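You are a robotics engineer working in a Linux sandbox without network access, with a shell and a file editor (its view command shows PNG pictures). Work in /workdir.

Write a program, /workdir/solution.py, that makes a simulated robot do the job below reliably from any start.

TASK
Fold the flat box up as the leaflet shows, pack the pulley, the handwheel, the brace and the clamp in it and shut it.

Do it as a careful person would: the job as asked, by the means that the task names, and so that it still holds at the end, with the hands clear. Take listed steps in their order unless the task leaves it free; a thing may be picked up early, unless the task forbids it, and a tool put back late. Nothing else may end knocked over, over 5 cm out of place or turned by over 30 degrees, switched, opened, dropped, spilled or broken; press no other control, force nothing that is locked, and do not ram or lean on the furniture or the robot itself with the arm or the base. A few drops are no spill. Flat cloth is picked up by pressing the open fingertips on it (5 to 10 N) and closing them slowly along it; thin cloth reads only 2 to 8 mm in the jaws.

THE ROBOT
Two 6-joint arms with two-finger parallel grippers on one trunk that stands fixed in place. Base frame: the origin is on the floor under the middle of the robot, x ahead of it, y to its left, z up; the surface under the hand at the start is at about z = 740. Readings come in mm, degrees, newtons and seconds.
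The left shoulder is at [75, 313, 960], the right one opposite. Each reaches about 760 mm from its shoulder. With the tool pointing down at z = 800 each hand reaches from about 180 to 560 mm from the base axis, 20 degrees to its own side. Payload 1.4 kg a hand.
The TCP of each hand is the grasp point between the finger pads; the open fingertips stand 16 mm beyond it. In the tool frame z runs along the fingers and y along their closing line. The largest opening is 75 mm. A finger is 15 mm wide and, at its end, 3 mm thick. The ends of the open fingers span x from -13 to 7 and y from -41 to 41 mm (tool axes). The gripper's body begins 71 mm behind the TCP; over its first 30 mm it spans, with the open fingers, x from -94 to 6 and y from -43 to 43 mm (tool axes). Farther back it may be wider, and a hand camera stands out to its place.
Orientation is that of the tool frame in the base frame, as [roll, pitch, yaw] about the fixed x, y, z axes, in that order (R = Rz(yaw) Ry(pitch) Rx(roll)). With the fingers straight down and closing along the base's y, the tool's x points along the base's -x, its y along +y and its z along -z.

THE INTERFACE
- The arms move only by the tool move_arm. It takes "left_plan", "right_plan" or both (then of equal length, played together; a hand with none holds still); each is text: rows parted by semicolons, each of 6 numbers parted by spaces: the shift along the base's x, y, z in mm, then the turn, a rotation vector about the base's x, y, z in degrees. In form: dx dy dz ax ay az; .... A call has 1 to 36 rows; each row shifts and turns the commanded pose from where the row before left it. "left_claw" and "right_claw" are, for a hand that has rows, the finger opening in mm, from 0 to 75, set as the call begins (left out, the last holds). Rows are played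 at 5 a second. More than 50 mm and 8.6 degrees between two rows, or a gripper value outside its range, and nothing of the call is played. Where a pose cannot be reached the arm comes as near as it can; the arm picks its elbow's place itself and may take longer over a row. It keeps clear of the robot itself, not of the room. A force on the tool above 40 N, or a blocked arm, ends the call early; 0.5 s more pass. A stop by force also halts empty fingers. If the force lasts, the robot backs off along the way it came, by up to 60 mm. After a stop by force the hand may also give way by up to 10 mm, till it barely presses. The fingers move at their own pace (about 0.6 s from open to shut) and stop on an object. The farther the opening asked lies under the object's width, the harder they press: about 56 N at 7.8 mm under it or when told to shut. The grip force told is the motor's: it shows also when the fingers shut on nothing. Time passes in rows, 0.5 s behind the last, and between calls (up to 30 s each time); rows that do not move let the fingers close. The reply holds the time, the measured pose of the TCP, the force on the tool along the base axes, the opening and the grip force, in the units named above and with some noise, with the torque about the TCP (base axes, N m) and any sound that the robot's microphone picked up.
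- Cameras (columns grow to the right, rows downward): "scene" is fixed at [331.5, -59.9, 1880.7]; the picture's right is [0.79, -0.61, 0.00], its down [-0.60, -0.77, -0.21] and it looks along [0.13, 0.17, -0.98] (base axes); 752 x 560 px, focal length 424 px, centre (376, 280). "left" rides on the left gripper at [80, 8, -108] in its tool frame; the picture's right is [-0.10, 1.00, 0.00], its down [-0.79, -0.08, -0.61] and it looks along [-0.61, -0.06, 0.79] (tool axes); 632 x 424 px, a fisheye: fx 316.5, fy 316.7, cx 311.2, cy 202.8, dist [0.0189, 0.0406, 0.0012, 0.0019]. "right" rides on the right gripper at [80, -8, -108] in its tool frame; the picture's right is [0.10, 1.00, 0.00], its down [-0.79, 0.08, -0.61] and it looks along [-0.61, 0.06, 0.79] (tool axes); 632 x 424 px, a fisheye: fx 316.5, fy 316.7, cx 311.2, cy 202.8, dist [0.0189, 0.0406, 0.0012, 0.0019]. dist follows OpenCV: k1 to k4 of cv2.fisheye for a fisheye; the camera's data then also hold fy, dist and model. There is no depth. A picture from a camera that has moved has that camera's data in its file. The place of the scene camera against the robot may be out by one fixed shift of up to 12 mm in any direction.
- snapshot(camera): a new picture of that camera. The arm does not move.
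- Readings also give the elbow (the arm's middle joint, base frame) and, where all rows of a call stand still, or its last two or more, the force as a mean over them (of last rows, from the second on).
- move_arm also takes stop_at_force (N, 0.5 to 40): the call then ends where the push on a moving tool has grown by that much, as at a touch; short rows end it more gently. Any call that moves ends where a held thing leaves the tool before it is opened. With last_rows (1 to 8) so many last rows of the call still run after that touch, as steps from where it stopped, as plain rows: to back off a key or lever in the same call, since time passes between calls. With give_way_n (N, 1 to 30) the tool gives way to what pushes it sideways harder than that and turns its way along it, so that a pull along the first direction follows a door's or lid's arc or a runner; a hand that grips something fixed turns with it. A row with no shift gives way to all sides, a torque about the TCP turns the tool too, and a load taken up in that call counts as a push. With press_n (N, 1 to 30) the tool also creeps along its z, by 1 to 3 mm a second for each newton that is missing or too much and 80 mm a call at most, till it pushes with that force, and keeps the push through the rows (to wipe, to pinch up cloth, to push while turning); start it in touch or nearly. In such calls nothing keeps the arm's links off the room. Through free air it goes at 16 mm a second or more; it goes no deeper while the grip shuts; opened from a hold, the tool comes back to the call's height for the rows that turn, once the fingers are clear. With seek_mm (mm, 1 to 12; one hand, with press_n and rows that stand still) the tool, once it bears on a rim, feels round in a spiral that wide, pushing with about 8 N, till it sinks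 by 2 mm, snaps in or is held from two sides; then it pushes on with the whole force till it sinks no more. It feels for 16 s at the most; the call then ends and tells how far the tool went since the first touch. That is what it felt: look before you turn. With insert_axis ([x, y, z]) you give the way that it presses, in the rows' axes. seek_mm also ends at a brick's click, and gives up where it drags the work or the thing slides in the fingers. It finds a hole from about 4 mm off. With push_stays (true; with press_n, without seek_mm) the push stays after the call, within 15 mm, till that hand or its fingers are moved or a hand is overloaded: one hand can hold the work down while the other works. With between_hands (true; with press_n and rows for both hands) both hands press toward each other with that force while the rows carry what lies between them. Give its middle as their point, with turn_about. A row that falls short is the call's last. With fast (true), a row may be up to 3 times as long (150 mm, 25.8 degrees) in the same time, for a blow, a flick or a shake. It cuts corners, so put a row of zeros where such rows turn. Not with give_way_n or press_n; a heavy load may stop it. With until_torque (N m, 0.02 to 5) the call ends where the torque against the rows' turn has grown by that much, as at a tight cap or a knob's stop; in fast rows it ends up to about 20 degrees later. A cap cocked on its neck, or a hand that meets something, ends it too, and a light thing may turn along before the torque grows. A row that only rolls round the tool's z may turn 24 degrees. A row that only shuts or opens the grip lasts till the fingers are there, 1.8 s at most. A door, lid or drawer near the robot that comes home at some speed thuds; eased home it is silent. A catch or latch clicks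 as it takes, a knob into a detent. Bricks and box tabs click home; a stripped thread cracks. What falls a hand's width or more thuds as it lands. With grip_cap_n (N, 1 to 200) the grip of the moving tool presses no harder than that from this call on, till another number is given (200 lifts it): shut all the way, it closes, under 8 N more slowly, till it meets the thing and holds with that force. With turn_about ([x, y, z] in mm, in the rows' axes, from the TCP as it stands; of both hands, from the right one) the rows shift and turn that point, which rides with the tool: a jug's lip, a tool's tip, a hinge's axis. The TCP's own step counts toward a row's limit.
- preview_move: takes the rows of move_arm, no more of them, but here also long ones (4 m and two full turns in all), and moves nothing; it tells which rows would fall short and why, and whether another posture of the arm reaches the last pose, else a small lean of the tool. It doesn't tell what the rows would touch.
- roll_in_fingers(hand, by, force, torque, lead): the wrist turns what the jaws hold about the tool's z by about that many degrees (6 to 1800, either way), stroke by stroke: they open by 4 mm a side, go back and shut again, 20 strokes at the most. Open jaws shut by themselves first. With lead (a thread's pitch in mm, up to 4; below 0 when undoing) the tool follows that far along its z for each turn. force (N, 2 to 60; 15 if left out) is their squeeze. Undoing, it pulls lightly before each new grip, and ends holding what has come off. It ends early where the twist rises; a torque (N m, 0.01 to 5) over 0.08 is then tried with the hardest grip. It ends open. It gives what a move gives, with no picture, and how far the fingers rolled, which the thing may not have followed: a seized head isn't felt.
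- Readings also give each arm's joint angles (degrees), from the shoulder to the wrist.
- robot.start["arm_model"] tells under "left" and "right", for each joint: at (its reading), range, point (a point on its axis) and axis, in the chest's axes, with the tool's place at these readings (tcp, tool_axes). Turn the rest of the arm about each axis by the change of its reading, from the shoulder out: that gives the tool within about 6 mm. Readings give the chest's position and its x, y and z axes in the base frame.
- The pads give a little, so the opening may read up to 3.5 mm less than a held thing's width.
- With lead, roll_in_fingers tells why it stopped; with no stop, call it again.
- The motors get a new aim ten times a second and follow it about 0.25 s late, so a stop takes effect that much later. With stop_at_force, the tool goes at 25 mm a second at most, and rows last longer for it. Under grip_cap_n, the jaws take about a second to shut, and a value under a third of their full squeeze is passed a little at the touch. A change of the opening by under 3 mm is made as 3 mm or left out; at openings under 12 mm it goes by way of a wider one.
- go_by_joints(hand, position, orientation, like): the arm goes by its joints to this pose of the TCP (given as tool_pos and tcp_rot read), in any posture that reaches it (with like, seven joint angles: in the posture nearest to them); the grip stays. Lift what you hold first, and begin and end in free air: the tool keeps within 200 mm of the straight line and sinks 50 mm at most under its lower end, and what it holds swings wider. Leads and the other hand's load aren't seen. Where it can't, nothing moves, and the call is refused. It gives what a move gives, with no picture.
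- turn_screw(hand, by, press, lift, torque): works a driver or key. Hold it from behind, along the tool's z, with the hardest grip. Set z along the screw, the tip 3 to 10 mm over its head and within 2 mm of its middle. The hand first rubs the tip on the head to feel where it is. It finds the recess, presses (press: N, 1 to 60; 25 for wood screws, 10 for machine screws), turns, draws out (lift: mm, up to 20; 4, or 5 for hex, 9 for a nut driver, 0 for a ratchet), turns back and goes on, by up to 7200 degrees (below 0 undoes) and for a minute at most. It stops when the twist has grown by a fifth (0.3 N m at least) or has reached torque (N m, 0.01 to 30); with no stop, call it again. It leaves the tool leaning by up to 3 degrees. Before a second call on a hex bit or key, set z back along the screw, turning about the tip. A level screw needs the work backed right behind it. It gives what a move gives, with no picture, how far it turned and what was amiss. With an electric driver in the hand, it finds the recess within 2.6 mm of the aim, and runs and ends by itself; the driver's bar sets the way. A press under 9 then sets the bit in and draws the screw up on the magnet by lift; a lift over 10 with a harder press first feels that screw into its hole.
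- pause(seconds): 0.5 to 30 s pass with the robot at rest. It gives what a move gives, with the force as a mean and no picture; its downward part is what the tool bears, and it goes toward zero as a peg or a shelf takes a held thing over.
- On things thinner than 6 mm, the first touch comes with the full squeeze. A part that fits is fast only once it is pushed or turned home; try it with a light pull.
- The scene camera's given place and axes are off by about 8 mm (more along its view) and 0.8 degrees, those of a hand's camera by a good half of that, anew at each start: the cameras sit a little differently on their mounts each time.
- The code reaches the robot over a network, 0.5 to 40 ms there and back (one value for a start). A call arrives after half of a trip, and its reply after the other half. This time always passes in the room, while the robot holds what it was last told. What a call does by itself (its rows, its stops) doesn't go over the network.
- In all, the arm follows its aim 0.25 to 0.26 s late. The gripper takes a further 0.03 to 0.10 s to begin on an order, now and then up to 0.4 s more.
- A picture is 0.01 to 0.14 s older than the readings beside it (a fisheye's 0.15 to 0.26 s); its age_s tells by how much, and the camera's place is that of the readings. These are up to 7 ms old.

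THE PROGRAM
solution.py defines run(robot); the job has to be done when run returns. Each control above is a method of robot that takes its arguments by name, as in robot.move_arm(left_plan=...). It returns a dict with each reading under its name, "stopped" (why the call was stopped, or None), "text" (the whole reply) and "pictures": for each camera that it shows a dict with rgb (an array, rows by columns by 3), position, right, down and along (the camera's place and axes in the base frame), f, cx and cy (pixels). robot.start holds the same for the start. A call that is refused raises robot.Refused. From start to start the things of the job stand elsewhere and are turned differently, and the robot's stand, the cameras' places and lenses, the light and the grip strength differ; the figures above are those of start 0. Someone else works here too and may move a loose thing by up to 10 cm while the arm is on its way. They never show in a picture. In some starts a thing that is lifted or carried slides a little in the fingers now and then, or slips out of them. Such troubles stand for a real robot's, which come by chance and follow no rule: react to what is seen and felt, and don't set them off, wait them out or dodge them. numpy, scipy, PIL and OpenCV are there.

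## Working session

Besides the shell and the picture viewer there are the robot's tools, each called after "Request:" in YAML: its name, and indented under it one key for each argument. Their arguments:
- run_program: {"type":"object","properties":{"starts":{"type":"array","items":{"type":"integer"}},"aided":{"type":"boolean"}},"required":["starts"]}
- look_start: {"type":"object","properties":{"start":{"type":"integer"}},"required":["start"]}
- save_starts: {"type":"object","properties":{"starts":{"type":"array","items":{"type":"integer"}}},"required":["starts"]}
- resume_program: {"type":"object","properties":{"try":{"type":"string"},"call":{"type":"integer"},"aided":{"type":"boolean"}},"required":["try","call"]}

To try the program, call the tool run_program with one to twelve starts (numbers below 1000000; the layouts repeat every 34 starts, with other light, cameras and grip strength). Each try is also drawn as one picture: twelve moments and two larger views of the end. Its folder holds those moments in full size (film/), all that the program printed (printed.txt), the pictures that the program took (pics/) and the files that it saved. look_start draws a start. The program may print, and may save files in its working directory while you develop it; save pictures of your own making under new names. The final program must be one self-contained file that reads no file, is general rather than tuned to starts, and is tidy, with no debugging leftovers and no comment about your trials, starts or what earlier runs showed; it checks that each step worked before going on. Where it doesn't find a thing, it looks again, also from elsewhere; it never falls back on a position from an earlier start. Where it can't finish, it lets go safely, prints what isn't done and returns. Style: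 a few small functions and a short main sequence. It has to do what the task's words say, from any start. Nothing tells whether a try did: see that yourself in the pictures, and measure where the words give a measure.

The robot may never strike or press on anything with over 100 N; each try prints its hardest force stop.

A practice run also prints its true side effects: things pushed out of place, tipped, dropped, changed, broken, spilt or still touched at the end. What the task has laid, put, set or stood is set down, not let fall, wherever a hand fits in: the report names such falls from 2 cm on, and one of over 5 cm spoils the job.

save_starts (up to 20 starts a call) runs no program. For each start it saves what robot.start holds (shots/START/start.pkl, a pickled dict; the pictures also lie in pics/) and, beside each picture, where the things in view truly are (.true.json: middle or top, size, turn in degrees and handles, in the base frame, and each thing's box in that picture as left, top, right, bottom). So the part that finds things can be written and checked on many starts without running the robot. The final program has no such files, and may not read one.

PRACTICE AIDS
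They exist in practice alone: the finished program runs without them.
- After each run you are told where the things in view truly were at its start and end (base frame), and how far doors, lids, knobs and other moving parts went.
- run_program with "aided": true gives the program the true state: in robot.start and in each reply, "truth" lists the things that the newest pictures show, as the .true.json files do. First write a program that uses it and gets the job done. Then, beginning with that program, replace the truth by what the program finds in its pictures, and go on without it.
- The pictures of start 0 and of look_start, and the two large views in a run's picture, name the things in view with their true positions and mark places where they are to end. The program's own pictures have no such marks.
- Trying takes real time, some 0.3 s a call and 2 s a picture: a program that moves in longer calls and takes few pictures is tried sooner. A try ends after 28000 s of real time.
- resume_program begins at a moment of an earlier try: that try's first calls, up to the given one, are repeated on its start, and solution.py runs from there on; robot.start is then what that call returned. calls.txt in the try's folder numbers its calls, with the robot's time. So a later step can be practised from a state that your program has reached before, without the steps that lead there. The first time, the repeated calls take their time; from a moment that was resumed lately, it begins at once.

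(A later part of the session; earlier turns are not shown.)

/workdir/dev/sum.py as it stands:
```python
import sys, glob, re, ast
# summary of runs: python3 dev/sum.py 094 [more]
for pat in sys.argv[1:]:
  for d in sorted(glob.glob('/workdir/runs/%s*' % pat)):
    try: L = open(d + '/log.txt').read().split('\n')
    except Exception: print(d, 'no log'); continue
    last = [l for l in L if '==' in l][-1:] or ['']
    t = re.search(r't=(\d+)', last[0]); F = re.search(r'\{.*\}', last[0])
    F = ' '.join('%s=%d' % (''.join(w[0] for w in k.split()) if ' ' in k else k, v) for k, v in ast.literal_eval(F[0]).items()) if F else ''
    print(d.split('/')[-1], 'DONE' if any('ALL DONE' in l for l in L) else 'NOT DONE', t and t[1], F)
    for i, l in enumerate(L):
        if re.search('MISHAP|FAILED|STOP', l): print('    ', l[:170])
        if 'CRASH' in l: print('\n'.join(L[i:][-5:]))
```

Request:
run_program:
  starts: [18,1,8,22,24,0,3,17,5,13]
  aided: true

```text
start 18: the program ran to its end; ended at 159 s after 64 calls; force stops 5, the hardest at 40 N; side effects: none; picture: runs/104_start18/film.png
truly, at the start (base frame, mm): flat box middle [517.0, -354.0, 741.0], turned -161.0 degrees; pulley middle [380.0, 63.0, 753.0], turned -113.0 degrees; flat box inside top [517.0, -355.0, 743.0], turned -161.0 degrees; handwheel middle [350.0, -8.0, 753.0], turned -103.0 degrees; brace middle [452.0, 33.0, 753.0], turned -121.0 degrees; clamp middle [422.0, -39.0, 753.0], turned -88.0 degrees; order tray middle [401.0, 12.0, 745.0], turned -113.0 degrees; flat box right front ear middle [366.0, -290.0, 741.0], turned to -0.0 degrees (shut 90.0, open 0.0); flat box inner wall middle [462.0, -201.0, 741.0], turned to -0.0 degrees (shut 90.0, open 0.0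); flat box wall top middle [471.0, -226.0, 741.0], turned to -0.0 degrees (shut 90.0, open 0.0); flat box front wall middle [480.0, -252.0, 741.0], turned to -0.0 degrees (shut 90.0, open 0.0); flat box right side middle [403.0, -394.0, 741.0], turned to 0.0 degrees (shut 90.0, open 0.0); flat box right back ear middle [439.0, -495.0, 741.0], turned to 0.0 degrees (shut 90.0, open 0.0); flat box left front ear middle [594.0, -210.0, 741.0], turned to -0.0 degrees (shut 90.0, open 0.0); flat box back wall middle [553.0, -456.0, 741.0], turned to -0.0 degrees (shut 90.0, open 0.0); flat box left side middle [630.0, -314.0, 741.0], turned to 0.0 degrees (shut 90.0, open 0.0)
truly, at the end (base frame, mm): flat box middle [270.0, -281.0, 741.0], turned -164.0 degrees; pulley middle [380.0, 63.0, 753.0], turned -113.0 degrees; flat box inside top [270.0, -282.0, 743.0], turned -164.0 degrees; handwheel middle [350.0, -8.0, 753.0], turned -103.0 degrees; brace middle [452.0, 33.0, 753.0], turned -121.0 degrees; clamp middle [422.0, -39.0, 753.0], turned -88.0 degrees; flat box right lid wing middle [223.0, -517.0, 742.0], turned to 0.1 degrees (shut 90.0, open 0.0); flat box lid middle [328.0, -484.0, 741.0], turned to -0.0 degrees (shut 90.0, open 0.0); flat box right back ear middle [184.0, -418.0, 742.0], turned to 0.7 degrees (shut 90.0, open 0.0); flat box back wall middle [300.0, -385.0, 741.0], turned to 0.0 degrees (shut 90.0, open 0.0); flat box lid flap middle [355.0, -579.0, 742.0], turned to 0.2 degrees (shut 90.0, open 0.0); flat box left lid wing middle [435.0, -456.0, 742.0], turned to 0.3 degrees (shut 90.0, open 0.0); flat box right side middle [154.0, -314.0, 742.0], turned to 0.6 degrees (shut 90.0, open 0.0); flat box left back ear middle [415.0, -351.0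, 742.0], turned to 0.5 degrees (shut 90.0, open 0.0); flat box left side middle [386.0, -247.0, 742.0], turned to 0.5 degrees (shut 90.0, open 0.0); flat box right front ear middle [123.0, -208.0, 742.0], turned to 0.0 degrees (shut 90.0, open 0.0)
truly, parts that move: flat box right front ear turns from 90 (shut) to 0 (open) degrees: -0 at the start, -0 to 0.3 on the way, 0 at the end; flat box inner wall turns from 90 (shut) to 0 (open) degrees: -0 at the start, -0 to -0 on the way, -0 at the end; flat box wall top turns from 90 (shut) to 0 (open) degrees: -0 at the start, -0.1 to -0 on the way, -0.1 at the end; flat box front wall turns from 90 (shut) to 0 (open) degrees: -0 at the start, -0 to 0.2 on the way, 0.1 at the end; flat box right side turns from 90 (shut) to 0 (open) degrees: 0 at the start, 0 to 0.6 on the way, 0.6 at the end; flat box right back ear turns from 90 (shut) to 0 (open) degrees: 0 at the start, 0 to 1.3 on the way, 0.7 at the end; flat box left front ear turns from 90 (shut) to 0 (open) degrees: -0 at the start, -0 to 0.4 on the way, 0.2 at the end; flat box back wall turns from 90 (shut) to 0 (open) degrees: -0 at the start, -0 to 0.2 on the way, 0 at the end
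calibrate left: a hand has met something
calibrate left: a hand has met something
calibrate left: a hand has met something
calibrate left: a hand has met something
calibrate left: a hand has met something

start 1: the program ran to its end; ended at 1180 s after 433 calls; force stops 2, the hardest at 40 N; side effects: none; picture: runs/104_start1/film.png
truly, at the start (base frame, mm): flat box middle [436.0, -255.0, 741.0], turned -149.0 degrees; pulley middle [416.0, 106.0, 753.0], turned -110.0 degrees; flat box inside top [437.0, -256.0, 743.0], turned -149.0 degrees; handwheel middle [389.0, 33.0, 753.0], turned -100.0 degrees; brace middle [489.0, 79.0, 753.0], turned -118.0 degrees; clamp middle [462.0, 6.0, 753.0], turned -85.0 degrees; flat box front wall middle [381.0, -162.0, 741.0], turned to -0.0 degrees (shut 90.0, open 0.0); flat box wall top middle [367.0, -138.0, 741.0], turned to -0.0 degrees (shut 90.0, open 0.0); flat box inner wall middle [353.0, -115.0, 741.0], turned to 0.0 degrees (shut 90.0, open 0.0); flat box right front ear middle [276.0, -222.0, 741.0], turned to -0.0 degrees (shut 90.0, open 0.0); order tray middle [439.0, 56.0, 745.0], turned -110.0 degrees; flat box left front ear middle [483.0, -99.0, 741.0], turned to -0.0 degrees (shut 90.0, open 0.0); flat box right side middle [333.0, -317.0, 741.0], turned to 0.0 degrees (shut 90.0, open 0.0); flat box left side middle [540.0, -193.0, 741.0], turned to 0.0 degrees (shut 90.0, open 0.0); flat box back wall middle [492.0, -348.0, 741.0], turned to -0.0 degrees (shut 90.0, open 0.0); flat box right back ear middle [388.0, -409.0, 741.0], turned to 0.0 degrees (shut 90.0, open 0.0)
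truly, at the end (base frame, mm): flat box middle [354.0, -134.0, 741.0], turned 177.0 degrees; pulley middle [392.0, -167.0, 752.0], turned -176.0 degrees; flat box inside top [354.0, -136.0, 743.0], turned 177.0 degrees; handwheel middle [310.0, -163.0, 752.0], turned -151.0 degrees; brace middle [311.0, -115.0, 752.0], turned 176.0 degrees; clamp middle [395.0, -109.0, 752.0], turned -94.0 degrees; flat box right back ear middle [281.0, -212.0, 766.0], turned to 89.4 degrees (shut 90.0, open 0.0); flat box back wall middle [350.0, -220.0, 766.0], turned to 87.0 degrees (shut 90.0, open 0.0); flat box lid middle [354.0, -142.0, 796.0], turned to 88.6 degrees (shut 90.0, open 0.0); flat box right lid wing middle [262.0, -133.0, 777.0], turned to 90.2 degrees (shut 90.0, open 0.0); flat box right side middle [258.0, -129.0, 766.0], turned to 89.5 degrees (shut 90.0, open 0.0); fan carrier middle [636.0, 439.0, 764.0], turned 0.0 degrees; flat box left lid wing middle [446.0, -142.0, 777.0], turned to 90.6 degrees (shut 90.0, open 0.0); folded teal t-shirt middle [461.0, -841.0, 771.0], turned -89.0 degrees; flat box left side middle [451.0, -139.0, 766.0], turned to 89.5 degrees (shut 90.0, open 0.0); folded teal t-shirt middle [469.0, -837.0, 750.0], turned -91.0 degrees
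truly, parts that move: flat box front wall turns from 90 (shut) to 0 (open) degrees: -0 at the start, -1.7 to 90.6 on the way, 89.4 at the end; flat box wall top turns from 90 (shut) to 0 (open) degrees: -0 at the start, -0.3 to 97.3 on the way, 92.3 at the end; flat box inner wall turns from 90 (shut) to 0 (open) degrees: 0 at the start, -0.1 to 110.8 on the way, 86.8 at the end; flat box right front ear turns from 90 (shut) to 0 (open) degrees: -0 at the start, -27.4 to 142.8 on the way, 89.6 at the end; flat box left front ear turns from 90 (shut) to 0 (open) degrees: -0 at the start, -8.3 to 145.1 on the way, 89.6 at the end; flat box right side turns from 90 (shut) to 0 (open) degrees: 0 at the start, 0 to 145.9 on the way, 89.5 at the end; flat box left side turns from 90 (shut) to 0 (open) degrees: 0 at the start, 0 to 138.5 on the way, 89.5 at the end; flat box back wall turns from 90 (shut) to 0 (open) degrees: -0 at the start, -1.3 to 90.5 on the way, 87 at the end
calibrate left: a hand has met something
calibrate left: a hand has met something

start 8: the program ran to its end; ended at 1170 s after 436 calls; force stops 0; side effects: none; picture: runs/104_start8/film.png
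truly, at the start (base frame, mm): flat box middle [408.0, -309.0, 742.0], turned -145.0 degrees; pulley middle [529.0, 67.0, 753.0], turned 156.0 degrees; flat box inside top [409.0, -310.0, 743.0], turned -145.0 degrees; handwheel middle [457.0, 98.0, 753.0], turned 166.0 degrees; brace middle [497.0, -4.0, 753.0], turned 148.0 degrees; clamp middle [426.0, 27.0, 753.0], turned -179.0 degrees; flat box right front ear middle [246.0, -287.0, 741.0], turned to 0.0 degrees (shut 90.0, open 0.0); flat box front wall middle [346.0, -220.0, 742.0], turned to 0.0 degrees (shut 90.0, open 0.0); flat box wall top middle [330.0, -197.0, 742.0], turned to -0.0 degrees (shut 90.0, open 0.0); flat box inner wall middle [315.0, -175.0, 742.0], turned to -0.0 degrees (shut 90.0, open 0.0); fan carrier middle [536.0, 439.0, 764.0], turned 0.0 degrees; flat box right side middle [309.0, -378.0, 742.0], turned to 0.0 degrees (shut 90.0, open 0.0); flat box left front ear middle [444.0, -150.0, 742.0], turned to 0.0 degrees (shut 90.0, open 0.0); flat box left side middle [507.0, -240.0, 742.0], turned to 0.0 degrees (shut 90.0, open 0.0); flat box right back ear middle [371.0, -466.0, 742.0], turned to -0.0 degrees (shut 90.0, open 0.0); flat box back wall middle [470.0, -397.0, 742.0], turned to -0.0 degrees (shut 90.0, open 0.0)
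truly, at the end (base frame, mm): flat box middle [360.0, -134.0, 741.0], turned 176.0 degrees; pulley middle [402.0, -163.0, 752.0], turned 90.0 degrees; flat box inside top [360.0, -135.0, 743.0], turned 176.0 degrees; handwheel middle [319.0, -160.0, 752.0], turned 87.0 degrees; brace middle [321.0, -93.0, 752.0], turned 87.0 degrees; clamp middle [408.0, -108.0, 752.0], turned 88.0 degrees; flat box right back ear middle [286.0, -210.0, 766.0], turned to 89.4 degrees (shut 90.0, open 0.0); fan carrier middle [536.0, 439.0, 764.0], turned 0.0 degrees; flat box back wall middle [355.0, -219.0, 766.0], turned to 87.5 degrees (shut 90.0, open 0.0); folded teal t-shirt middle [361.0, -841.0, 771.0], turned -89.0 degrees; folded teal t-shirt middle [369.0, -837.0, 750.0], turned -91.0 degrees; flat box right lid wing middle [268.0, -132.0, 769.0], turned to 89.9 degrees (shut 90.0, open 0.0); flat box lid middle [360.0, -141.0, 788.0], turned to 93.8 degrees (shut 90.0, open 0.0); flat box right side middle [264.0, -128.0, 766.0], turned to 89.4 degrees (shut 90.0, open 0.0)
truly, parts that move: flat box right front ear turns from 90 (shut) to 0 (open) degrees: 0 at the start, -5.5 to 145.8 on the way, 89.6 at the end; flat box front wall turns from 90 (shut) to 0 (open) degrees: 0 at the start, -0.1 to 90.7 on the way, 89.4 at the end; flat box wall top turns from 90 (shut) to 0 (open) degrees: -0 at the start, -0.4 to 97 on the way, 90.5 at the end; flat box inner wall turns from 90 (shut) to 0 (open) degrees: -0 at the start, -0 to 108.3 on the way, 88.7 at the end; flat box right side turns from 90 (shut) to 0 (open) degrees: 0 at the start, 0 to 137.2 on the way, 89.4 at the end; flat box left front ear turns from 90 (shut) to 0 (open) degrees: 0 at the start, -3.4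 to 145.4 on the way, 89.6 at the end; flat box left side turns from 90 (shut) to 0 (open) degrees: 0 at the start, 0 to 136.1 on the way, 89.4 at the end; flat box right back ear turns from 90 (shut) to 0 (open) degrees: -0 at the start, -5.5 to 153.4 on the way, 89.4 at the end
calibrate left: the right hand does not get through

start 22: the program ran to its end; ended at 1568 s after 570 calls; force stops 0; side effects: none; picture: runs/104_start22/film.png
truly, at the start (base frame, mm): flat box middle [325.0, -260.0, 741.0], turned 166.0 degrees; pulley middle [354.0, 127.0, 753.0], turned -176.0 degrees; flat box inside top [324.0, -262.0, 743.0], turned 166.0 degrees; handwheel middle [276.0, 121.0, 753.0], turned -166.0 degrees; brace middle [359.0, 49.0, 753.0], turned 176.0 degrees; clamp middle [281.0, 44.0, 753.0], turned -151.0 degrees; order tray middle [318.0, 85.0, 745.0], turned -176.0 degrees; flat box front wall middle [351.0, -155.0, 741.0], turned to -0.0 degrees (shut 90.0, open 0.0); flat box right side middle [208.0, -231.0, 741.0], turned to 0.0 degrees (shut 90.0, open 0.0); flat box back wall middle [299.0, -365.0, 741.0], turned to -0.0 degrees (shut 90.0, open 0.0); flat box wall top middle [357.0, -128.0, 741.0], turned to -0.0 degrees (shut 90.0, open 0.0); flat box inner wall middle [363.0, -102.0, 741.0], turned to 0.0 degrees (shut 90.0, open 0.0); flat box left side middle [442.0, -289.0, 741.0], turned to 0.0 degrees (shut 90.0, open 0.0); flat box right front ear middle [234.0, -125.0, 741.0], turned to -0.0 degrees (shut 90.0, open 0.0); flat box right back ear middle [182.0, -336.0, 741.0], turned to 0.0 degrees (shut 90.0, open 0.0); flat box left front ear middle [468.0, -182.0, 741.0], turned to -0.0 degrees (shut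 90.0, open 0.0)
truly, at the end (base frame, mm): flat box middle [371.0, -109.0, 741.0], turned 179.0 degrees; pulley middle [413.0, -137.0, 752.0], turned 141.0 degrees; flat box inside top [371.0, -111.0, 743.0], turned 179.0 degrees; handwheel middle [332.0, -136.0, 752.0], turned 149.0 degrees; brace middle [329.0, -72.0, 752.0], turned 89.0 degrees; clamp middle [413.0, -84.0, 752.0], turned -89.0 degrees; fan carrier middle [536.0, 489.0, 764.0], turned 0.0 degrees; flat box right back ear middle [299.0, -189.0, 766.0], turned to 89.4 degrees (shut 90.0, open 0.0); folded teal t-shirt middle [361.0, -791.0, 771.0], turned -89.0 degrees; folded teal t-shirt middle [369.0, -787.0, 750.0], turned -91.0 degrees; flat box back wall middle [369.0, -194.0, 766.0], turned to 87.5 degrees (shut 90.0, open 0.0); flat box right lid wing middle [279.0, -112.0, 769.0], turned to 91.2 degrees (shut 90.0, open 0.0); flat box lid middle [371.0, -116.0, 787.0], turned to 94.2 degrees (shut 90.0, open 0.0); flat box right side middle [274.0, -107.0, 766.0], turned to 89.5 degrees (shut 90.0, open 0.0); order tray middle [318.0, 85.0, 745.0], turned -176.0 degrees
truly, parts that move: flat box front wall turns from 90 (shut) to 0 (open) degrees: -0 at the start, -0.9 to 90.7 on the way, 89.4 at the end; flat box right side turns from 90 (shut) to 0 (open) degrees: 0 at the start, 0 to 137.5 on the way, 89.5 at the end; flat box back wall turns from 90 (shut) to 0 (open) degrees: -0 at the start, -1.3 to 90.5 on the way, 87.5 at the end; flat box wall top turns from 90 (shut) to 0 (open) degrees: -0 at the start, -0.4 to 96.6 on the way, 90.2 at the end; flat box inner wall turns from 90 (shut) to 0 (open) degrees: 0 at the start, 0 to 106.6 on the way, 89 at the end; flat box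 left side turns from 90 (shut) to 0 (open) degrees: 0 at the start, 0 to 135.1 on the way, 89.5 at the end; flat box right front ear turns from 90 (shut) to 0 (open) degrees: -0 at the start, -6.1 to 146 on the way, 89.6 at the end; flat box right back ear turns from 90 (shut) to 0 (open) degrees: 0 at the start, -6 to 153.6 on the way, 89.4 at the end

start 24: the program ran to its end; ended at 1201 s after 441 calls; force stops 0; side effects: none; picture: runs/104_start24/film.png
truly, at the start (base frame, mm): flat box middle [478.0, -169.0, 741.0], turned 160.0 degrees; pulley middle [633.0, 215.0, 753.0], turned -179.0 degrees; flat box inside top [478.0, -171.0, 743.0], turned 160.0 degrees; handwheel middle [555.0, 213.0, 753.0], turned -169.0 degrees; brace middle [634.0, 137.0, 753.0], turned 173.0 degrees; clamp middle [556.0, 135.0, 753.0], turned -154.0 degrees; flat box right side middle [365.0, -127.0, 741.0], turned to 0.0 degrees (shut 90.0, open 0.0); flat box right back ear middle [328.0, -228.0, 741.0], turned to 0.0 degrees (shut 90.0, open 0.0); flat box back wall middle [440.0, -271.0, 741.0], turned to -0.0 degrees (shut 90.0, open 0.0); flat box right front ear middle [404.0, -24.0, 741.0], turned to -0.0 degrees (shut 90.0, open 0.0); flat box right lid wing middle [300.0, -332.0, 741.0], turned to 0.0 degrees (shut 90.0, open 0.0); flat box front wall middle [516.0, -68.0, 741.0], turned to -0.0 degrees (shut 90.0, open 0.0); flat box lid middle [404.0, -367.0, 741.0], turned to -0.0 degrees (shut 90.0, open 0.0); flat box wall top middle [526.0, -42.0, 741.0], turned to -0.0 degrees (shut 90.0, open 0.0); flat box inner wall middle [535.0, -17.0, 741.0], turned to -0.0 degrees (shut 90.0, open 0.0); flat box left side middle [591.0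, -212.0, 741.0], turned to 0.0 degrees (shut 90.0, open 0.0)
truly, at the end (base frame, mm): flat box middle [403.0, -70.0, 741.0], turned 178.0 degrees; pulley middle [445.0, -97.0, 752.0], turned 101.0 degrees; flat box inside top [403.0, -72.0, 743.0], turned 178.0 degrees; handwheel middle [360.0, -98.0, 752.0], turned 148.0 degrees; brace middle [359.0, -30.0, 752.0], turned 88.0 degrees; clamp middle [445.0, -48.0, 752.0], turned 87.0 degrees; flat box right back ear middle [331.0, -149.0, 766.0], turned to 89.5 degrees (shut 90.0, open 0.0); flat box back wall middle [400.0, -155.0, 766.0], turned to 87.5 degrees (shut 90.0, open 0.0); folded teal t-shirt middle [511.0, -791.0, 771.0], turned -89.0 degrees; folded teal t-shirt middle [519.0, -787.0, 750.0], turned -91.0 degrees
truly, parts that move: flat box right side turns from 90 (shut) to 0 (open) degrees: 0 at the start, 0 to 135.2 on the way, 89.6 at the end; flat box right back ear turns from 90 (shut) to 0 (open) degrees: 0 at the start, -1.7 to 153.8 on the way, 89.5 at the end; flat box back wall turns from 90 (shut) to 0 (open) degrees: -0 at the start, -1.3 to 90.5 on the way, 87.5 at the end; flat box right front ear turns from 90 (shut) to 0 (open) degrees: -0 at the start, -1.7 to 145.8 on the way, 89.6 at the end; flat box right lid wing turns from 90 (shut) to 0 (open) degrees: 0 at the start, 0 to 151.7 on the way, 89.9 at the end; flat box front wall turns from 90 (shut) to 0 (open) degrees: -0 at the start, -0.8 to 90.6 on the way, 89.4 at the end; flat box lid turns from 90 (shut) to 0 (open) degrees: -0 at the start, -0.6 to 94.7 on the way, 94.7 at the end; flat box wall top turns from 90 (shut) to 0 (open) degrees: -0 at the start, -0.4 to 97.2 on the way, 90.8 at the end
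pack brace: the brace is not in the box

start 0: the program ran to its end; ended at 1183 s after 445 calls; force stops 3, the hardest at 40 N; side effects: none; picture: runs/104_start0/film.png
truly, at the start (base frame, mm): flat box middle [519.0, -166.0, 741.0], turned 138.0 degrees; pulley middle [596.0, 177.0, 753.0], turned 166.0 degrees; flat box inside top [518.0, -167.0, 743.0], turned 138.0 degrees; handwheel middle [520.0, 195.0, 753.0], turned 176.0 degrees; brace middle [578.0, 101.0, 753.0], turned 158.0 degrees; clamp middle [502.0, 119.0, 753.0], turned -169.0 degrees; flat box right back ear middle [357.0, -164.0, 741.0], turned to 0.0 degrees (shut 90.0, open 0.0); flat box right side middle [430.0, -84.0, 741.0], turned to 0.0 degrees (shut 90.0, open 0.0); flat box right lid wing middle [293.0, -250.0, 741.0], turned to 0.0 degrees (shut 90.0, open 0.0); flat box back wall middle [446.0, -246.0, 741.0], turned to -0.0 degrees (shut 90.0, open 0.0); flat box lid middle [377.0, -322.0, 741.0], turned to 0.0 degrees (shut 90.0, open 0.0); flat box right front ear middle [504.0, -3.0, 741.0], turned to -0.0 degrees (shut 90.0, open 0.0); flat box lid flap middle [310.0, -395.0, 741.0], turned to 0.0 degrees (shut 90.0, open 0.0); flat box front wall middle [592.0, -86.0, 741.0], turned to -0.0 degrees (shut 90.0, open 0.0); flat box left back ear middle [535.0, -327.0, 741.0], turned to 0.0 degrees (shut 90.0, open 0.0); flat box wall top middle [611.0, -66.0, 741.0], turned to 0.0 degrees (shut 90.0, open 0.0)
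truly, at the end (base frame, mm): flat box middle [363.0, -70.0, 741.0], turned 178.0 degrees; pulley middle [407.0, -96.0, 752.0], turned 87.0 degrees; flat box inside top [363.0, -72.0, 743.0], turned 178.0 degrees; handwheel middle [322.0, -100.0, 752.0], turned 90.0 degrees; brace middle [320.0, -31.0, 752.0], turned 87.0 degrees; clamp middle [409.0, -47.0, 752.0], turned 88.0 degrees; flat box right back ear middle [292.0, -149.0, 766.0], turned to 89.5 degrees (shut 90.0, open 0.0); folded teal t-shirt middle [461.0, -791.0, 771.0], turned -89.0 degrees; flat box back wall middle [361.0, -156.0, 766.0], turned to 87.5 degrees (shut 90.0, open 0.0); folded teal t-shirt middle [469.0, -787.0, 750.0], turned -91.0 degrees; fan carrier middle [636.0, 489.0, 764.0], turned 0.0 degrees
truly, parts that move: flat box right back ear turns from 90 (shut) to 0 (open) degrees: 0 at the start, -3.5 to 153.6 on the way, 89.5 at the end; flat box right side turns from 90 (shut) to 0 (open) degrees: 0 at the start, 0 to 136.2 on the way, 89.6 at the end; flat box right lid wing turns from 90 (shut) to 0 (open) degrees: 0 at the start, 0 to 152.6 on the way, 90.4 at the end; flat box back wall turns from 90 (shut) to 0 (open) degrees: -0 at the start, -1.2 to 90.5 on the way, 87.5 at the end; flat box lid turns from 90 (shut) to 0 (open) degrees: 0 at the start, -0.6 to 94.9 on the way, 94.9 at the end; flat box right front ear turns from 90 (shut) to 0 (open) degrees: -0 at the start, -3.5 to 144.8 on the way, 89.6 at the end; flat box lid flap turns from 90 (shut) to 0 (open) degrees: 0 at the start, -3.7 to 116 on the way, 84.8 at the end; flat box front wall turns from 90 (shut) to 0 (open) degrees: -0 at the start, -0.6 to 90.7 on the way, 89.4 at the end
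pull clear: a hand has met something
calibrate left: a hand has met something
calibrate left: a hand has met something

start 3: the program ran to its end; ended at 630 s after 237 calls; force stops 0; side effects: none; picture: runs/104_start3/film.png
truly, at the start (base frame, mm): flat box middle [305.0, -141.0, 741.0], turned 159.0 degrees; pulley middle [373.0, 259.0, 753.0], turned 163.0 degrees; flat box inside top [304.0, -143.0, 743.0], turned 159.0 degrees; handwheel middle [298.0, 282.0, 753.0], turned 173.0 degrees; brace middle [350.0, 184.0, 753.0], turned 155.0 degrees; clamp middle [275.0, 207.0, 753.0], turned -172.0 degrees; flat box front wall middle [343.0, -40.0, 741.0], turned to -0.0 degrees (shut 90.0, open 0.0); order tray middle [324.0, 233.0, 745.0], turned 163.0 degrees; flat box wall top middle [352.0, -14.0, 741.0], turned to -0.0 degrees (shut 90.0, open 0.0); flat box inner wall middle [362.0, 11.0, 741.0], turned to -0.0 degrees (shut 90.0, open 0.0); flat box right front ear middle [230.0, 4.0, 741.0], turned to -0.0 degrees (shut 90.0, open 0.0); flat box right side middle [192.0, -98.0, 741.0], turned to 0.0 degrees (shut 90.0, open 0.0); flat box left front ear middle [456.0, -81.0, 741.0], turned to -0.0 degrees (shut 90.0, open 0.0); flat box left side middle [417.0, -183.0, 741.0], turned to 0.0 degrees (shut 90.0, open 0.0); flat box back wall middle [266.0, -242.0, 741.0], turned to -0.0 degrees (shut 90.0, open 0.0); flat box right back ear middle [154.0, -199.0, 741.0], turned to 0.0 degrees (shut 90.0, open 0.0)
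truly, at the end (base frame, mm): flat box middle [398.0, -193.0, 741.0], turned 176.0 degrees; pulley middle [373.0, 259.0, 753.0], turned 163.0 degrees; flat box inside top [398.0, -195.0, 743.0], turned 176.0 degrees; handwheel middle [298.0, 282.0, 753.0], turned 173.0 degrees; brace middle [350.0, 184.0, 753.0], turned 155.0 degrees; clamp middle [275.0, 207.0, 753.0], turned -172.0 degrees; flat box right lid wing middle [273.0, -399.0, 742.0], turned to 0.4 degrees (shut 90.0, open 0.0); flat box lid flap middle [377.0, -502.0, 742.0], turned to 0.4 degrees (shut 90.0, open 0.0); folded teal t-shirt middle [361.0, -641.0, 771.0], turned -89.0 degrees; folded teal t-shirt middle [370.0, -637.0, 750.0], turned -91.0 degrees; flat box lid middle [384.0, -404.0, 741.0], turned to 0.0 degrees (shut 90.0, open 0.0); flat box right back ear middle [284.0, -291.0, 765.0], turned to -22.8 degrees (shut 90.0, open 0.0); flat box back wall middle [391.0, -301.0, 741.0], turned to -0.0 degrees (shut 90.0, open 0.0); flat box left lid wing middle [494.0, -414.0, 742.0], turned to 0.4 degrees (shut 90.0, open 0.0); order tray middle [324.0, 233.0, 745.0], turned 163.0 degrees; fan carrier middle [536.0, 639.0, 764.0], turned 0.0 degrees
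truly, parts that move: flat box front wall turns from 90 (shut) to 0 (open) degrees: -0 at the start, -0 to 0.2 on the way, 0.2 at the end; flat box wall top turns from 90 (shut) to 0 (open) degrees: -0 at the start, -0 to -0 on the way, -0 at the end; flat box inner wall turns from 90 (shut) to 0 (open) degrees: -0 at the start, -0 to -0 on the way, -0 at the end; flat box right front ear turns from 90 (shut) to 0 (open) degrees: -0 at the start, -44.4 to 0.2 on the way, -22.8 at the end; flat box right side turns from 90 (shut) to 0 (open) degrees: 0 at the start, 0 to 150.6 on the way, 89.6 at the end; flat box left front ear turns from 90 (shut) to 0 (open) degrees: -0 at the start, -5.1 to 0.2 on the way, -1 at the end; flat box left side turns from 90 (shut) to 0 (open) degrees: 0 at the start, 0 to 137 on the way, 80.7 at the end; flat box back wall turns from 90 (shut) to 0 (open) degrees: -0 at the start, -0.1 to 0.2 on the way, -0 at the end
fold ear far front ear: the box is not as expected
fold ear far front ear: the box is not as expected
fold ear far front ear: the box is not as expected
fold ear far front ear: the box is not as expected
fold ear far front ear: the box is not as expected

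start 17: the program ran to its end; ended at 1045 s after 394 calls; force stops 0; side effects: none; picture: runs/104_start17/film.png
truly, at the start (base frame, mm): flat box middle [327.0, -168.0, 741.0], turned -179.0 degrees; pulley middle [322.0, 108.0, 753.0], turned -12.0 degrees; flat box inside top [327.0, -170.0, 743.0], turned -179.0 degrees; handwheel middle [398.0, 92.0, 753.0], turned -2.0 degrees; brace middle [338.0, 184.0, 753.0], turned -20.0 degrees; clamp middle [414.0, 169.0, 753.0], turned 13.0 degrees; order tray middle [368.0, 138.0, 745.0], turned -12.0 degrees; flat box left side middle [448.0, -167.0, 741.0], turned to 0.0 degrees (shut 90.0, open 0.0); flat box back wall middle [328.0, -276.0, 741.0], turned to -0.0 degrees (shut 90.0, open 0.0); flat box front wall middle [326.0, -60.0, 741.0], turned to -0.0 degrees (shut 90.0, open 0.0); flat box left back ear middle [449.0, -274.0, 741.0], turned to 0.0 degrees (shut 90.0, open 0.0); flat box inner wall middle [326.0, -5.0, 741.0], turned to -0.0 degrees (shut 90.0, open 0.0); flat box right side middle [206.0, -169.0, 741.0], turned to 0.0 degrees (shut 90.0, open 0.0); flat box wall top middle [326.0, -32.0, 741.0], turned to -0.0 degrees (shut 90.0, open 0.0); flat box left front ear middle [447.0, -57.0, 741.0], turned to -0.0 degrees (shut 90.0, open 0.0); flat box right back ear middle [208.0, -277.0, 741.0], turned to 0.0 degrees (shut 90.0, open 0.0)
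truly, at the end (base frame, mm): flat box middle [371.0, -73.0, 741.0], turned 179.0 degrees; pulley middle [415.0, -99.0, 752.0], turned -60.0 degrees; flat box inside top [371.0, -75.0, 743.0], turned 179.0 degrees; handwheel middle [331.0, -101.0, 752.0], turned -32.0 degrees; brace middle [331.0, -58.0, 752.0], turned -89.0 degrees; clamp middle [416.0, -47.0, 752.0], turned -88.0 degrees; fan carrier middle [536.0, 489.0, 764.0], turned 0.0 degrees; folded teal t-shirt middle [361.0, -791.0, 771.0], turned -89.0 degrees; folded teal t-shirt middle [369.0, -787.0, 750.0], turned -91.0 degrees; flat box right back ear middle [301.0, -153.0, 766.0], turned to 89.4 degrees (shut 90.0, open 0.0); flat box back wall middle [370.0, -158.0, 766.0], turned to 88.0 degrees (shut 90.0, open 0.0); order tray middle [368.0, 138.0, 745.0], turned -12.0 degrees
truly, parts that move: flat box left side turns from 90 (shut) to 0 (open) degrees: 0 at the start, 0 to 135.4 on the way, 89.6 at the end; flat box back wall turns from 90 (shut) to 0 (open) degrees: -0 at the start, -0.9 to 90.5 on the way, 88 at the end; flat box front wall turns from 90 (shut) to 0 (open) degrees: -0 at the start, -1.1 to 90.7 on the way, 89.4 at the end; flat box left back ear turns from 90 (shut) to 0 (open) degrees: 0 at the start, -2 to 153.6 on the way, 89.4 at the end; flat box inner wall turns from 90 (shut) to 0 (open) degrees: -0 at the start, -0 to 111.2 on the way, 88 at the end; flat box right side turns from 90 (shut) to 0 (open) degrees: 0 at the start, 0 to 137.1 on the way, 89.6 at the end; flat box wall top turns from 90 (shut) to 0 (open) degrees: -0 at the start, -0.3 to 97.1 on the way, 91.1 at the end; flat box left front ear turns from 90 (shut) to 0 (open) degrees: -0 at the start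, -2 to 145.6 on the way, 89.6 at the end

start 5: the program ran to its end; ended at 1166 s after 439 calls; force stops 3, the hardest at 40 N; side effects: none; picture: runs/104_start5/film.png
truly, at the start (base frame, mm): flat box middle [483.0, -30.0, 741.0], turned 174.0 degrees; pulley middle [395.0, 237.0, 753.0], turned 27.0 degrees; flat box inside top [483.0, -31.0, 743.0], turned 174.0 degrees; handwheel middle [465.0, 272.0, 753.0], turned 37.0 degrees; brace middle [360.0, 306.0, 753.0], turned 19.0 degrees; clamp middle [429.0, 342.0, 753.0], turned 52.0 degrees; order tray middle [412.0, 289.0, 745.0], turned 27.0 degrees; flat box right side middle [363.0, -16.0, 741.0], turned to 0.0 degrees (shut 90.0, open 0.0); flat box right back ear middle [351.0, -123.0, 741.0], turned to 0.0 degrees (shut 90.0, open 0.0); flat box right front ear middle [375.0, 93.0, 741.0], turned to -0.0 degrees (shut 90.0, open 0.0); flat box right lid wing middle [349.0, -230.0, 741.0], turned to 0.0 degrees (shut 90.0, open 0.0); flat box inner wall middle [501.0, 132.0, 741.0], turned to 0.0 degrees (shut 90.0, open 0.0); flat box back wall middle [471.0, -137.0, 741.0], turned to -0.0 degrees (shut 90.0, open 0.0); flat box wall top middle [498.0, 105.0, 741.0], turned to -0.0 degrees (shut 90.0, open 0.0); flat box front wall middle [495.0, 78.0, 741.0], turned to -0.0 degrees (shut 90.0, open 0.0); flat box lid middle [459.0, -240.0, 741.0], turned to 0.0 degrees (shut 90.0, open 0.0)
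truly, at the end (base frame, mm): flat box middle [353.0, -68.0, 741.0], turned 179.0 degrees; pulley middle [393.0, -99.0, 752.0], turned -53.0 degrees; flat box inside top [353.0, -70.0, 743.0], turned 179.0 degrees; handwheel middle [310.0, -99.0, 752.0], turned -31.0 degrees; brace middle [309.0, -52.0, 752.0], turned -90.0 degrees; clamp middle [396.0, -42.0, 752.0], turned -93.0 degrees; folded teal t-shirt middle [464.0, -663.0, 771.0], turned -85.0 degrees; folded teal t-shirt middle [477.0, -656.0, 750.0], turned -88.0 degrees; order tray middle [412.0, 289.0, 745.0], turned 27.0 degrees; flat box right back ear middle [282.0, -147.0, 766.0], turned to 89.5 degrees (shut 90.0, open 0.0); flat box back wall middle [351.0, -153.0, 766.0], turned to 87.5 degrees (shut 90.0, open 0.0); fan carrier middle [636.0, 639.0, 764.0], turned 0.0 degrees
truly, parts that move: flat box right side turns from 90 (shut) to 0 (open) degrees: 0 at the start, 0 to 137.5 on the way, 89.6 at the end; flat box right back ear turns from 90 (shut) to 0 (open) degrees: 0 at the start, -6 to 153.6 on the way, 89.5 at the end; flat box right front ear turns from 90 (shut) to 0 (open) degrees: -0 at the start, -6.1 to 145.7 on the way, 89.6 at the end; flat box right lid wing turns from 90 (shut) to 0 (open) degrees: 0 at the start, 0 to 152.8 on the way, 89.6 at the end; flat box inner wall turns from 90 (shut) to 0 (open) degrees: 0 at the start, 0 to 107.6 on the way, 88.5 at the end; flat box back wall turns from 90 (shut) to 0 (open) degrees: -0 at the start, -0.6 to 90.5 on the way, 87.5 at the end; flat box wall top turns from 90 (shut) to 0 (open) degrees: -0 at the start, -0.4 to 96.9 on the way, 90.6 at the end; flat box front wall turns from 90 (shut) to 0 (open) degrees: -0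 at the start, -1.3 to 90.7 on the way, 89.4 at the end
calibrate left: a hand has met something
calibrate left: a hand has met something
calibrate left: a hand has met something

start 13: the program ran to its end; ended at 1216 s after 452 calls; force stops 3, the hardest at 40 N; side effects: none; picture: runs/104_start13/film.png
truly, at the start (base frame, mm): flat box middle [467.0, -256.0, 741.0], turned -36.0 degrees; pulley middle [596.0, 115.0, 753.0], turned 95.0 degrees; flat box inside top [468.0, -255.0, 743.0], turned -36.0 degrees; handwheel middle [589.0, 192.0, 753.0], turned 105.0 degrees; brace middle [518.0, 108.0, 753.0], turned 87.0 degrees; clamp middle [511.0, 186.0, 753.0], turned 120.0 degrees; flat box left side middle [369.0, -186.0, 741.0], turned to 0.0 degrees (shut 90.0, open 0.0); flat box left front ear middle [305.0, -275.0, 741.0], turned to -0.0 degrees (shut 90.0, open 0.0); flat box left back ear middle [432.0, -98.0, 741.0], turned to 0.0 degrees (shut 90.0, open 0.0); flat box front wall middle [404.0, -344.0, 741.0], turned to -0.0 degrees (shut 90.0, open 0.0); flat box wall top middle [388.0, -366.0, 741.0], turned to -0.0 degrees (shut 90.0, open 0.0); flat box inner wall middle [372.0, -388.0, 741.0], turned to -0.0 degrees (shut 90.0, open 0.0); flat box back wall middle [530.0, -168.0, 741.0], turned to -0.0 degrees (shut 90.0, open 0.0); flat box left lid wing middle [502.0, -17.0, 741.0], turned to 0.0 degrees (shut 90.0, open 0.0); flat box lid middle [590.0, -84.0, 741.0], turned to 0.0 degrees (shut 90.0, open 0.0); flat box right side middle [565.0, -326.0, 741.0], turned to 0.0 degrees (shut 90.0, open 0.0)
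truly, at the end (base frame, mm): flat box middle [369.0, -68.0, 741.0], turned 178.0 degrees; pulley middle [411.0, -99.0, 752.0], turned 18.0 degrees; flat box inside top [369.0, -70.0, 743.0], turned 178.0 degrees; handwheel middle [330.0, -95.0, 752.0], turned 28.0 degrees; brace middle [329.0, -33.0, 752.0], turned 90.0 degrees; clamp middle [415.0, -46.0, 752.0], turned 88.0 degrees; folded teal t-shirt middle [461.0, -791.0, 771.0], turned -89.0 degrees; flat box right back ear middle [296.0, -147.0, 766.0], turned to 89.5 degrees (shut 90.0, open 0.0); folded teal t-shirt middle [469.0, -787.0, 750.0], turned -91.0 degrees; flat box back wall middle [366.0, -153.0, 766.0], turned to 89.1 degrees (shut 90.0, open 0.0); fan carrier middle [636.0, 489.0, 764.0], turned 0.0 degrees
truly, parts that move: flat box left side turns from 90 (shut) to 0 (open) degrees: 0 at the start, -0.1 to 136 on the way, 89.5 at the end; flat box left front ear turns from 90 (shut) to 0 (open) degrees: -0 at the start, -3.1 to 145.8 on the way, 89.6 at the end; flat box left back ear turns from 90 (shut) to 0 (open) degrees: 0 at the start, -3.1 to 151.1 on the way, 89.5 at the end; flat box front wall turns from 90 (shut) to 0 (open) degrees: -0 at the start, -2.4 to 90.7 on the way, 89.4 at the end; flat box wall top turns from 90 (shut) to 0 (open) degrees: -0 at the start, -0.4 to 97.3 on the way, 89.9 at the end; flat box inner wall turns from 90 (shut) to 0 (open) degrees: -0 at the start, -0 to 110.9 on the way, 89.2 at the end; flat box back wall turns from 90 (shut) to 0 (open) degrees: -0 at the start, -0.8 to 90.5 on the way, 89.1 at the end; flat box left lid wing turns from 90 (shut) to 0 (open) degrees: 0 at the start, -0.1 to 152.5 on the way, 90.5 at the end
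calibrate left: a hand has met something
calibrate left: a hand has met something
calibrate left: a hand has met something
```

```bash
cd /workdir; python3 dev/sum.py 104 | cut -c1-220; grep -h "MISHAP" -B1 runs/104_start18/log.txt | cut -c1-420 | head -20
```

```text
104_start0 DONE 1183 front=89 rim=90 inner=89 back=88 lid=95 flap=85 ns=90 fs=90 nw=90 fw=90 nfe=90 ffe=90 nbe=90 fbe=90
     15 stroke STOP stopped in row 24 (right hand): the force on the tool passed its limit 
     15 MISHAP pull clear a hand has met something  [ 430.6 -180.2  137.8]
     34 stroke STOP stopped in row 16 (right hand): the force on the tool passed its limit 
     34 MISHAP calibrate left a hand has met something  [ 401.9 -168.6  168.3]
     45 stroke STOP stopped in row 16 (right hand): the force on the tool passed its limit 
     45 MISHAP calibrate left a hand has met something  [ 399.  -173.   170.4]
     258 roll_front STOP stopped in row 1 (left hand): the held thing left the tool; the comman 
     330 bend STOP  ["right hand out of reach, approached as far as the arm can: row 4 (row 4: the arm would meet the robot's body; "]
     331 bend STOP  ["right hand out of reach, approached as far as the arm can: row 1 (row 1: the arm would meet the robot's body; "]
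104_start1 DONE 1180 front=89 rim=92 inner=87 back=87 lid=89 flap=90 ns=90 fs=90 nw=90 fw=91 nfe=90 ffe=90 nbe=89 fbe=89
     15 stroke STOP stopped in row 14 (right hand): the force on the tool passed its limit 
     15 MISHAP calibrate left a hand has met something  [ 426.  -254.2 -149.2]
     32 stroke STOP stopped in row 15 (right hand): the force on the tool passed its limit 
     32 MISHAP calibrate left a hand has met something  [ 278.1 -256.3 -153.9]
     318 bend STOP  ["right hand out of reach, approached as far as the arm can: row 4 (row 4: the arm would meet the robot's body; "]
     319 bend STOP  ["right hand out of reach, approached as far as the arm can: row 1 (row 1: the arm would meet the robot's body; "]
     426 shut STOP  ['left hand out of reach, approached as far as the arm can: row 1 (row 1: joint 4 at its end (1 is at the should']
     429 shut STOP  ['left hand out of reach, approached as far as the arm can: row 1 (row 1: joint 4 at its end (1 is at the should']
104_start13 DONE 1216 front=89 rim=90 inner=89 back=89 lid=93 flap=87 ns=90 fs=90 nw=91 fw=90 nfe=90 ffe=90 nbe=90 fbe=90
     15 stroke STOP stopped in row 24 (right hand): the force on the tool passed its limit 
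     15 MISHAP calibrate left a hand has met something  [ 379.8 -296.4  -35.2]
     22 stroke STOP stopped in row 16 (right hand): the force on the tool passed its limit 
     22 MISHAP calibrate left a hand has met something  [ 353.2 -310.2  -35.1]
     39 stroke STOP stopped in row 20 (left hand): the force on the tool passed its limit  
     39 MISHAP calibrate left a hand has met something  [ 295.4 -295.   -59.2]
     266 roll_front STOP stopped in row 3 (left hand): the held thing left the tool; the comman 
     337 bend STOP  ["right hand out of reach, approached as far as the arm can: row 4 (row 4: the arm would meet the robot's body; "]
     338 bend STOP  ["right hand out of reach, approached as far as the arm can: row 1 (row 1: the arm would meet the robot's body; "]
104_start17 DONE 1045 front=89 rim=91 inner=88 back=88 lid=94 flap=85 ns=90 fs=90 nw=91 fw=91 nfe=90 ffe=90 nbe=89 fbe=89
104_start18 NOT DONE 144 
     15 stroke STOP stopped in row 20 (right hand): the force on the tool passed its limit 
     15 MISHAP calibrate left a hand has met something  [ 458.8 -335.6 -160.9]
     22 stroke STOP stopped in row 14 (right hand): the force on the tool passed its limit 
     22 MISHAP calibrate left a hand has met something  [ 445.6 -331.6 -161. ]
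     29 stroke STOP stopped in row 27 (right hand): the force on the tool passed its limit 
     29 MISHAP calibrate left a hand has met something  [ 335.2 -306.4 -160.9]
     36 stroke STOP stopped in row 20 (right hand): the force on the tool passed its limit 
     36 MISHAP calibrate left a hand has met something  [ 288.4 -276.  -160.4]
     60 stroke STOP stopped in row 15 (right hand): the force on the tool passed its limit 
     60 MISHAP calibrate left a hand has met something  [ 271.  -280.1 -164.2]
     60 FAILED a hand has met something
104_start22 DONE 1568 front=89 rim=90 inner=89 back=88 lid=94 flap=86 ns=90 fs=90 nw=91 fw=91 nfe=90 ffe=90 nbe=89 fbe=89
     384 roll_front STOP stopped in row 2 (left hand): the held thing left the tool; the comman 
     455 bend STOP  ["right hand out of reach, approached as far as the arm can: row 4 (row 4: the arm would meet the robot's body; "]
     456 bend STOP  ["right hand out of reach, approached as far as the arm can: row 1 (row 1: the arm would meet the robot's body; "]
104_start24 DONE 1201 front=89 rim=91 inner=88 back=88 lid=95 flap=85 ns=90 fs=90 nw=90 fw=91 nfe=90 ffe=90 nbe=90 fbe=90
     247 roll_front STOP stopped in row 3 (left hand): the held thing left the tool; the comman 
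     399 MISHAP pack brace the brace is not in the box  [ 402.4  -76.8 -179.7]
104_start3 NOT DONE 621 ns=90 fs=81 nfe=-23 nbe=-23
     215 MISHAP fold ear far front ear the box is not as expected  [ 398.4 -193.   176. ]
     220 MISHAP fold ear far front ear the box is not as expected  [ 398.4 -193.   176. ]
     225 MISHAP fold ear far front ear the box is not as expected  [ 398.4 -193.   176. ]
     230 MISHAP fold ear far front ear the box is not as expected  [ 398.4 -193.   176. ]
     235 MISHAP fold ear far front ear the box is not as expected  [ 398.4 -193.   176. ]
     235 FAILED the box is not as expected
104_start5 DONE 1166 front=89 rim=91 inner=88 back=88 lid=95 flap=85 ns=90 fs=90 nw=90 fw=90 nfe=90 ffe=90 nbe=90 fbe=90
     22 stroke STOP stopped in row 15 (right hand): the force on the tool passed its limit 
     22 MISHAP calibrate left a hand has met something  [ 462. -128.  174.]
     39 stroke STOP stopped in row 26 (right hand): the force on the tool passed its limit 
     39 MISHAP calibrate left a hand has met something  [ 371.2 -179.4  174.3]
     46 stroke STOP stopped in row 13 (right hand): the force on the tool passed its limit 
     46 MISHAP calibrate left a hand has met something  [ 369.8 -181.6  174.3]
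     253 roll_front STOP stopped in row 1 (left hand): the held thing left the tool; the comman 
104_start8 DONE 1170 front=89 rim=90 inner=89 back=88 lid=94 flap=86 ns=89 fs=89 nw=90 fw=90 nfe=90 ffe=90 nbe=89 fbe=89
     28 stroke STOP  ["right hand out of reach, approached as far as the arm can: row 9 (row 9: the arm would meet the robot's body; "]
     29 stroke STOP  ["right hand out of reach, approached as far as the arm can: row 2 (row 2: the arm would meet the robot's body; "]
     29 MISHAP calibrate left the right hand does not get through  [ 227.  -265.2 -145. ]
     318 bend STOP  ["right hand out of reach, approached as far as the arm can: row 4 (row 4: the arm would meet the robot's body; "]
     319 bend STOP  ["right hand out of reach, approached as far as the arm can: row 1 (row 1: the arm would meet the robot's body; "]
     428 shut STOP  ['left hand out of reach, approached as far as the arm can: row 7 (row 7: joint 4 at its end (1 is at the should']
     432 shut STOP  ['left hand out of reach, approached as far as the arm can: row 2 (row 2: joint 4 at its end (1 is at the should']
15 time_s: 30.0 | left_tool_pos: [249.3, 500.2, 940.5] | left_tcp_rot: [179.7, -0.2, -149.9] | left_contact_force: [0.2, 0.4, -0.2] | left_torque: [0.0, -0.03, -0.01] | left_gripper_width: 74.9 | left_grip_force: 0.1 | left_joint angles: [-44.2, 10.7, 0.0, 101.8, 67.5, 90.3, -14.1] | left_elbow: [109.8, 348.1, 1219.0] | right_tool_pos: [470.2, -371.0, 758.3] | right_tcp_rot: [178.2, 0.3, 160.0] | right_contact_force:
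15 MISHAP calibrate left a hand has met something  [ 458.8 -335.6 -160.9]
--
22 time_s: 45.3 | left_tool_pos: [249.4, 500.2, 940.6] | left_tcp_rot: [179.7, -0.1, -149.9] | left_contact_force: [0.8, -0.2, -1.1] | left_torque: [-0.01, 0.01, -0.02] | left_gripper_width: 74.9 | left_grip_force: 0.0 | left_joint angles: [-44.2, 10.7, 0.0, 101.8, 67.5, 90.3, -14.1] | left_elbow: [109.8, 348.1, 1219.0] | right_tool_pos: [457.2, -367.4, 758.7] | right_tcp_rot: [177.7, -1.1, 137.4] | right_contact_for
22 MISHAP calibrate left a hand has met something  [ 445.6 -331.6 -161. ]
--
29 time_s: 64.2 | left_tool_pos: [249.3, 500.3, 940.6] | left_tcp_rot: [179.7, -0.1, -149.9] | left_contact_force: [0.0, -0.9, 0.2] | left_torque: [-0.01, 0.0, -0.01] | left_gripper_width: 74.9 | left_grip_force: 0.1 | left_joint angles: [-44.2, 10.7, 0.0, 101.8, 67.5, 90.3, -14.1] | left_elbow: [109.8, 348.1, 1219.0] | right_tool_pos: [337.7, -341.5, 758.0] | right_tcp_rot: [178.6, -2.3, 166.1] | right_contact_force
29 MISHAP calibrate left a hand has met something  [ 335.2 -306.4 -160.9]
--
36 time_s: 80.5 | left_tool_pos: [249.3, 500.3, 940.6] | left_tcp_rot: [179.7, -0.1, -149.9] | left_contact_force: [0.3, 0.1, 0.2] | left_torque: [0.0, -0.01, -0.01] | left_gripper_width: 74.9 | left_grip_force: 0.1 | left_joint angles: [-44.2, 10.7, 0.0, 101.8, 67.5, 90.3, -14.1] | left_elbow: [109.8, 348.1, 1219.0] | right_tool_pos: [298.7, -314.6, 759.4] | right_tcp_rot: [177.6, -4.0, 122.0] | right_contact_force:
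36 MISHAP calibrate left a hand has met something  [ 288.4 -276.  -160.4]
--
60 time_s: 143.8 | left_tool_pos: [284.0, -226.6, 763.5] | left_tcp_rot: [178.0, 33.4, 112.5] | left_contact_force: [0.8, -2.7, 2.4] | left_torque: [-0.01, 0.01, -0.04] | left_gripper_width: 0.0 | left_grip_force: 37.9 | left_joint angles: [67.5, 59.6, 0.0, 68.8, 18.2, 92.0, 0.0] | left_elbow: [155.0, 70.9, 1093.9] | right_tool_pos: [300.4, -476.2, 758.5] | right_tcp_rot: [179.0, 2.7, 141.3] | right_contact_force: [2
60 MISHAP calibrate left a hand has met something  [ 271.  -280.1 -164.2]
```

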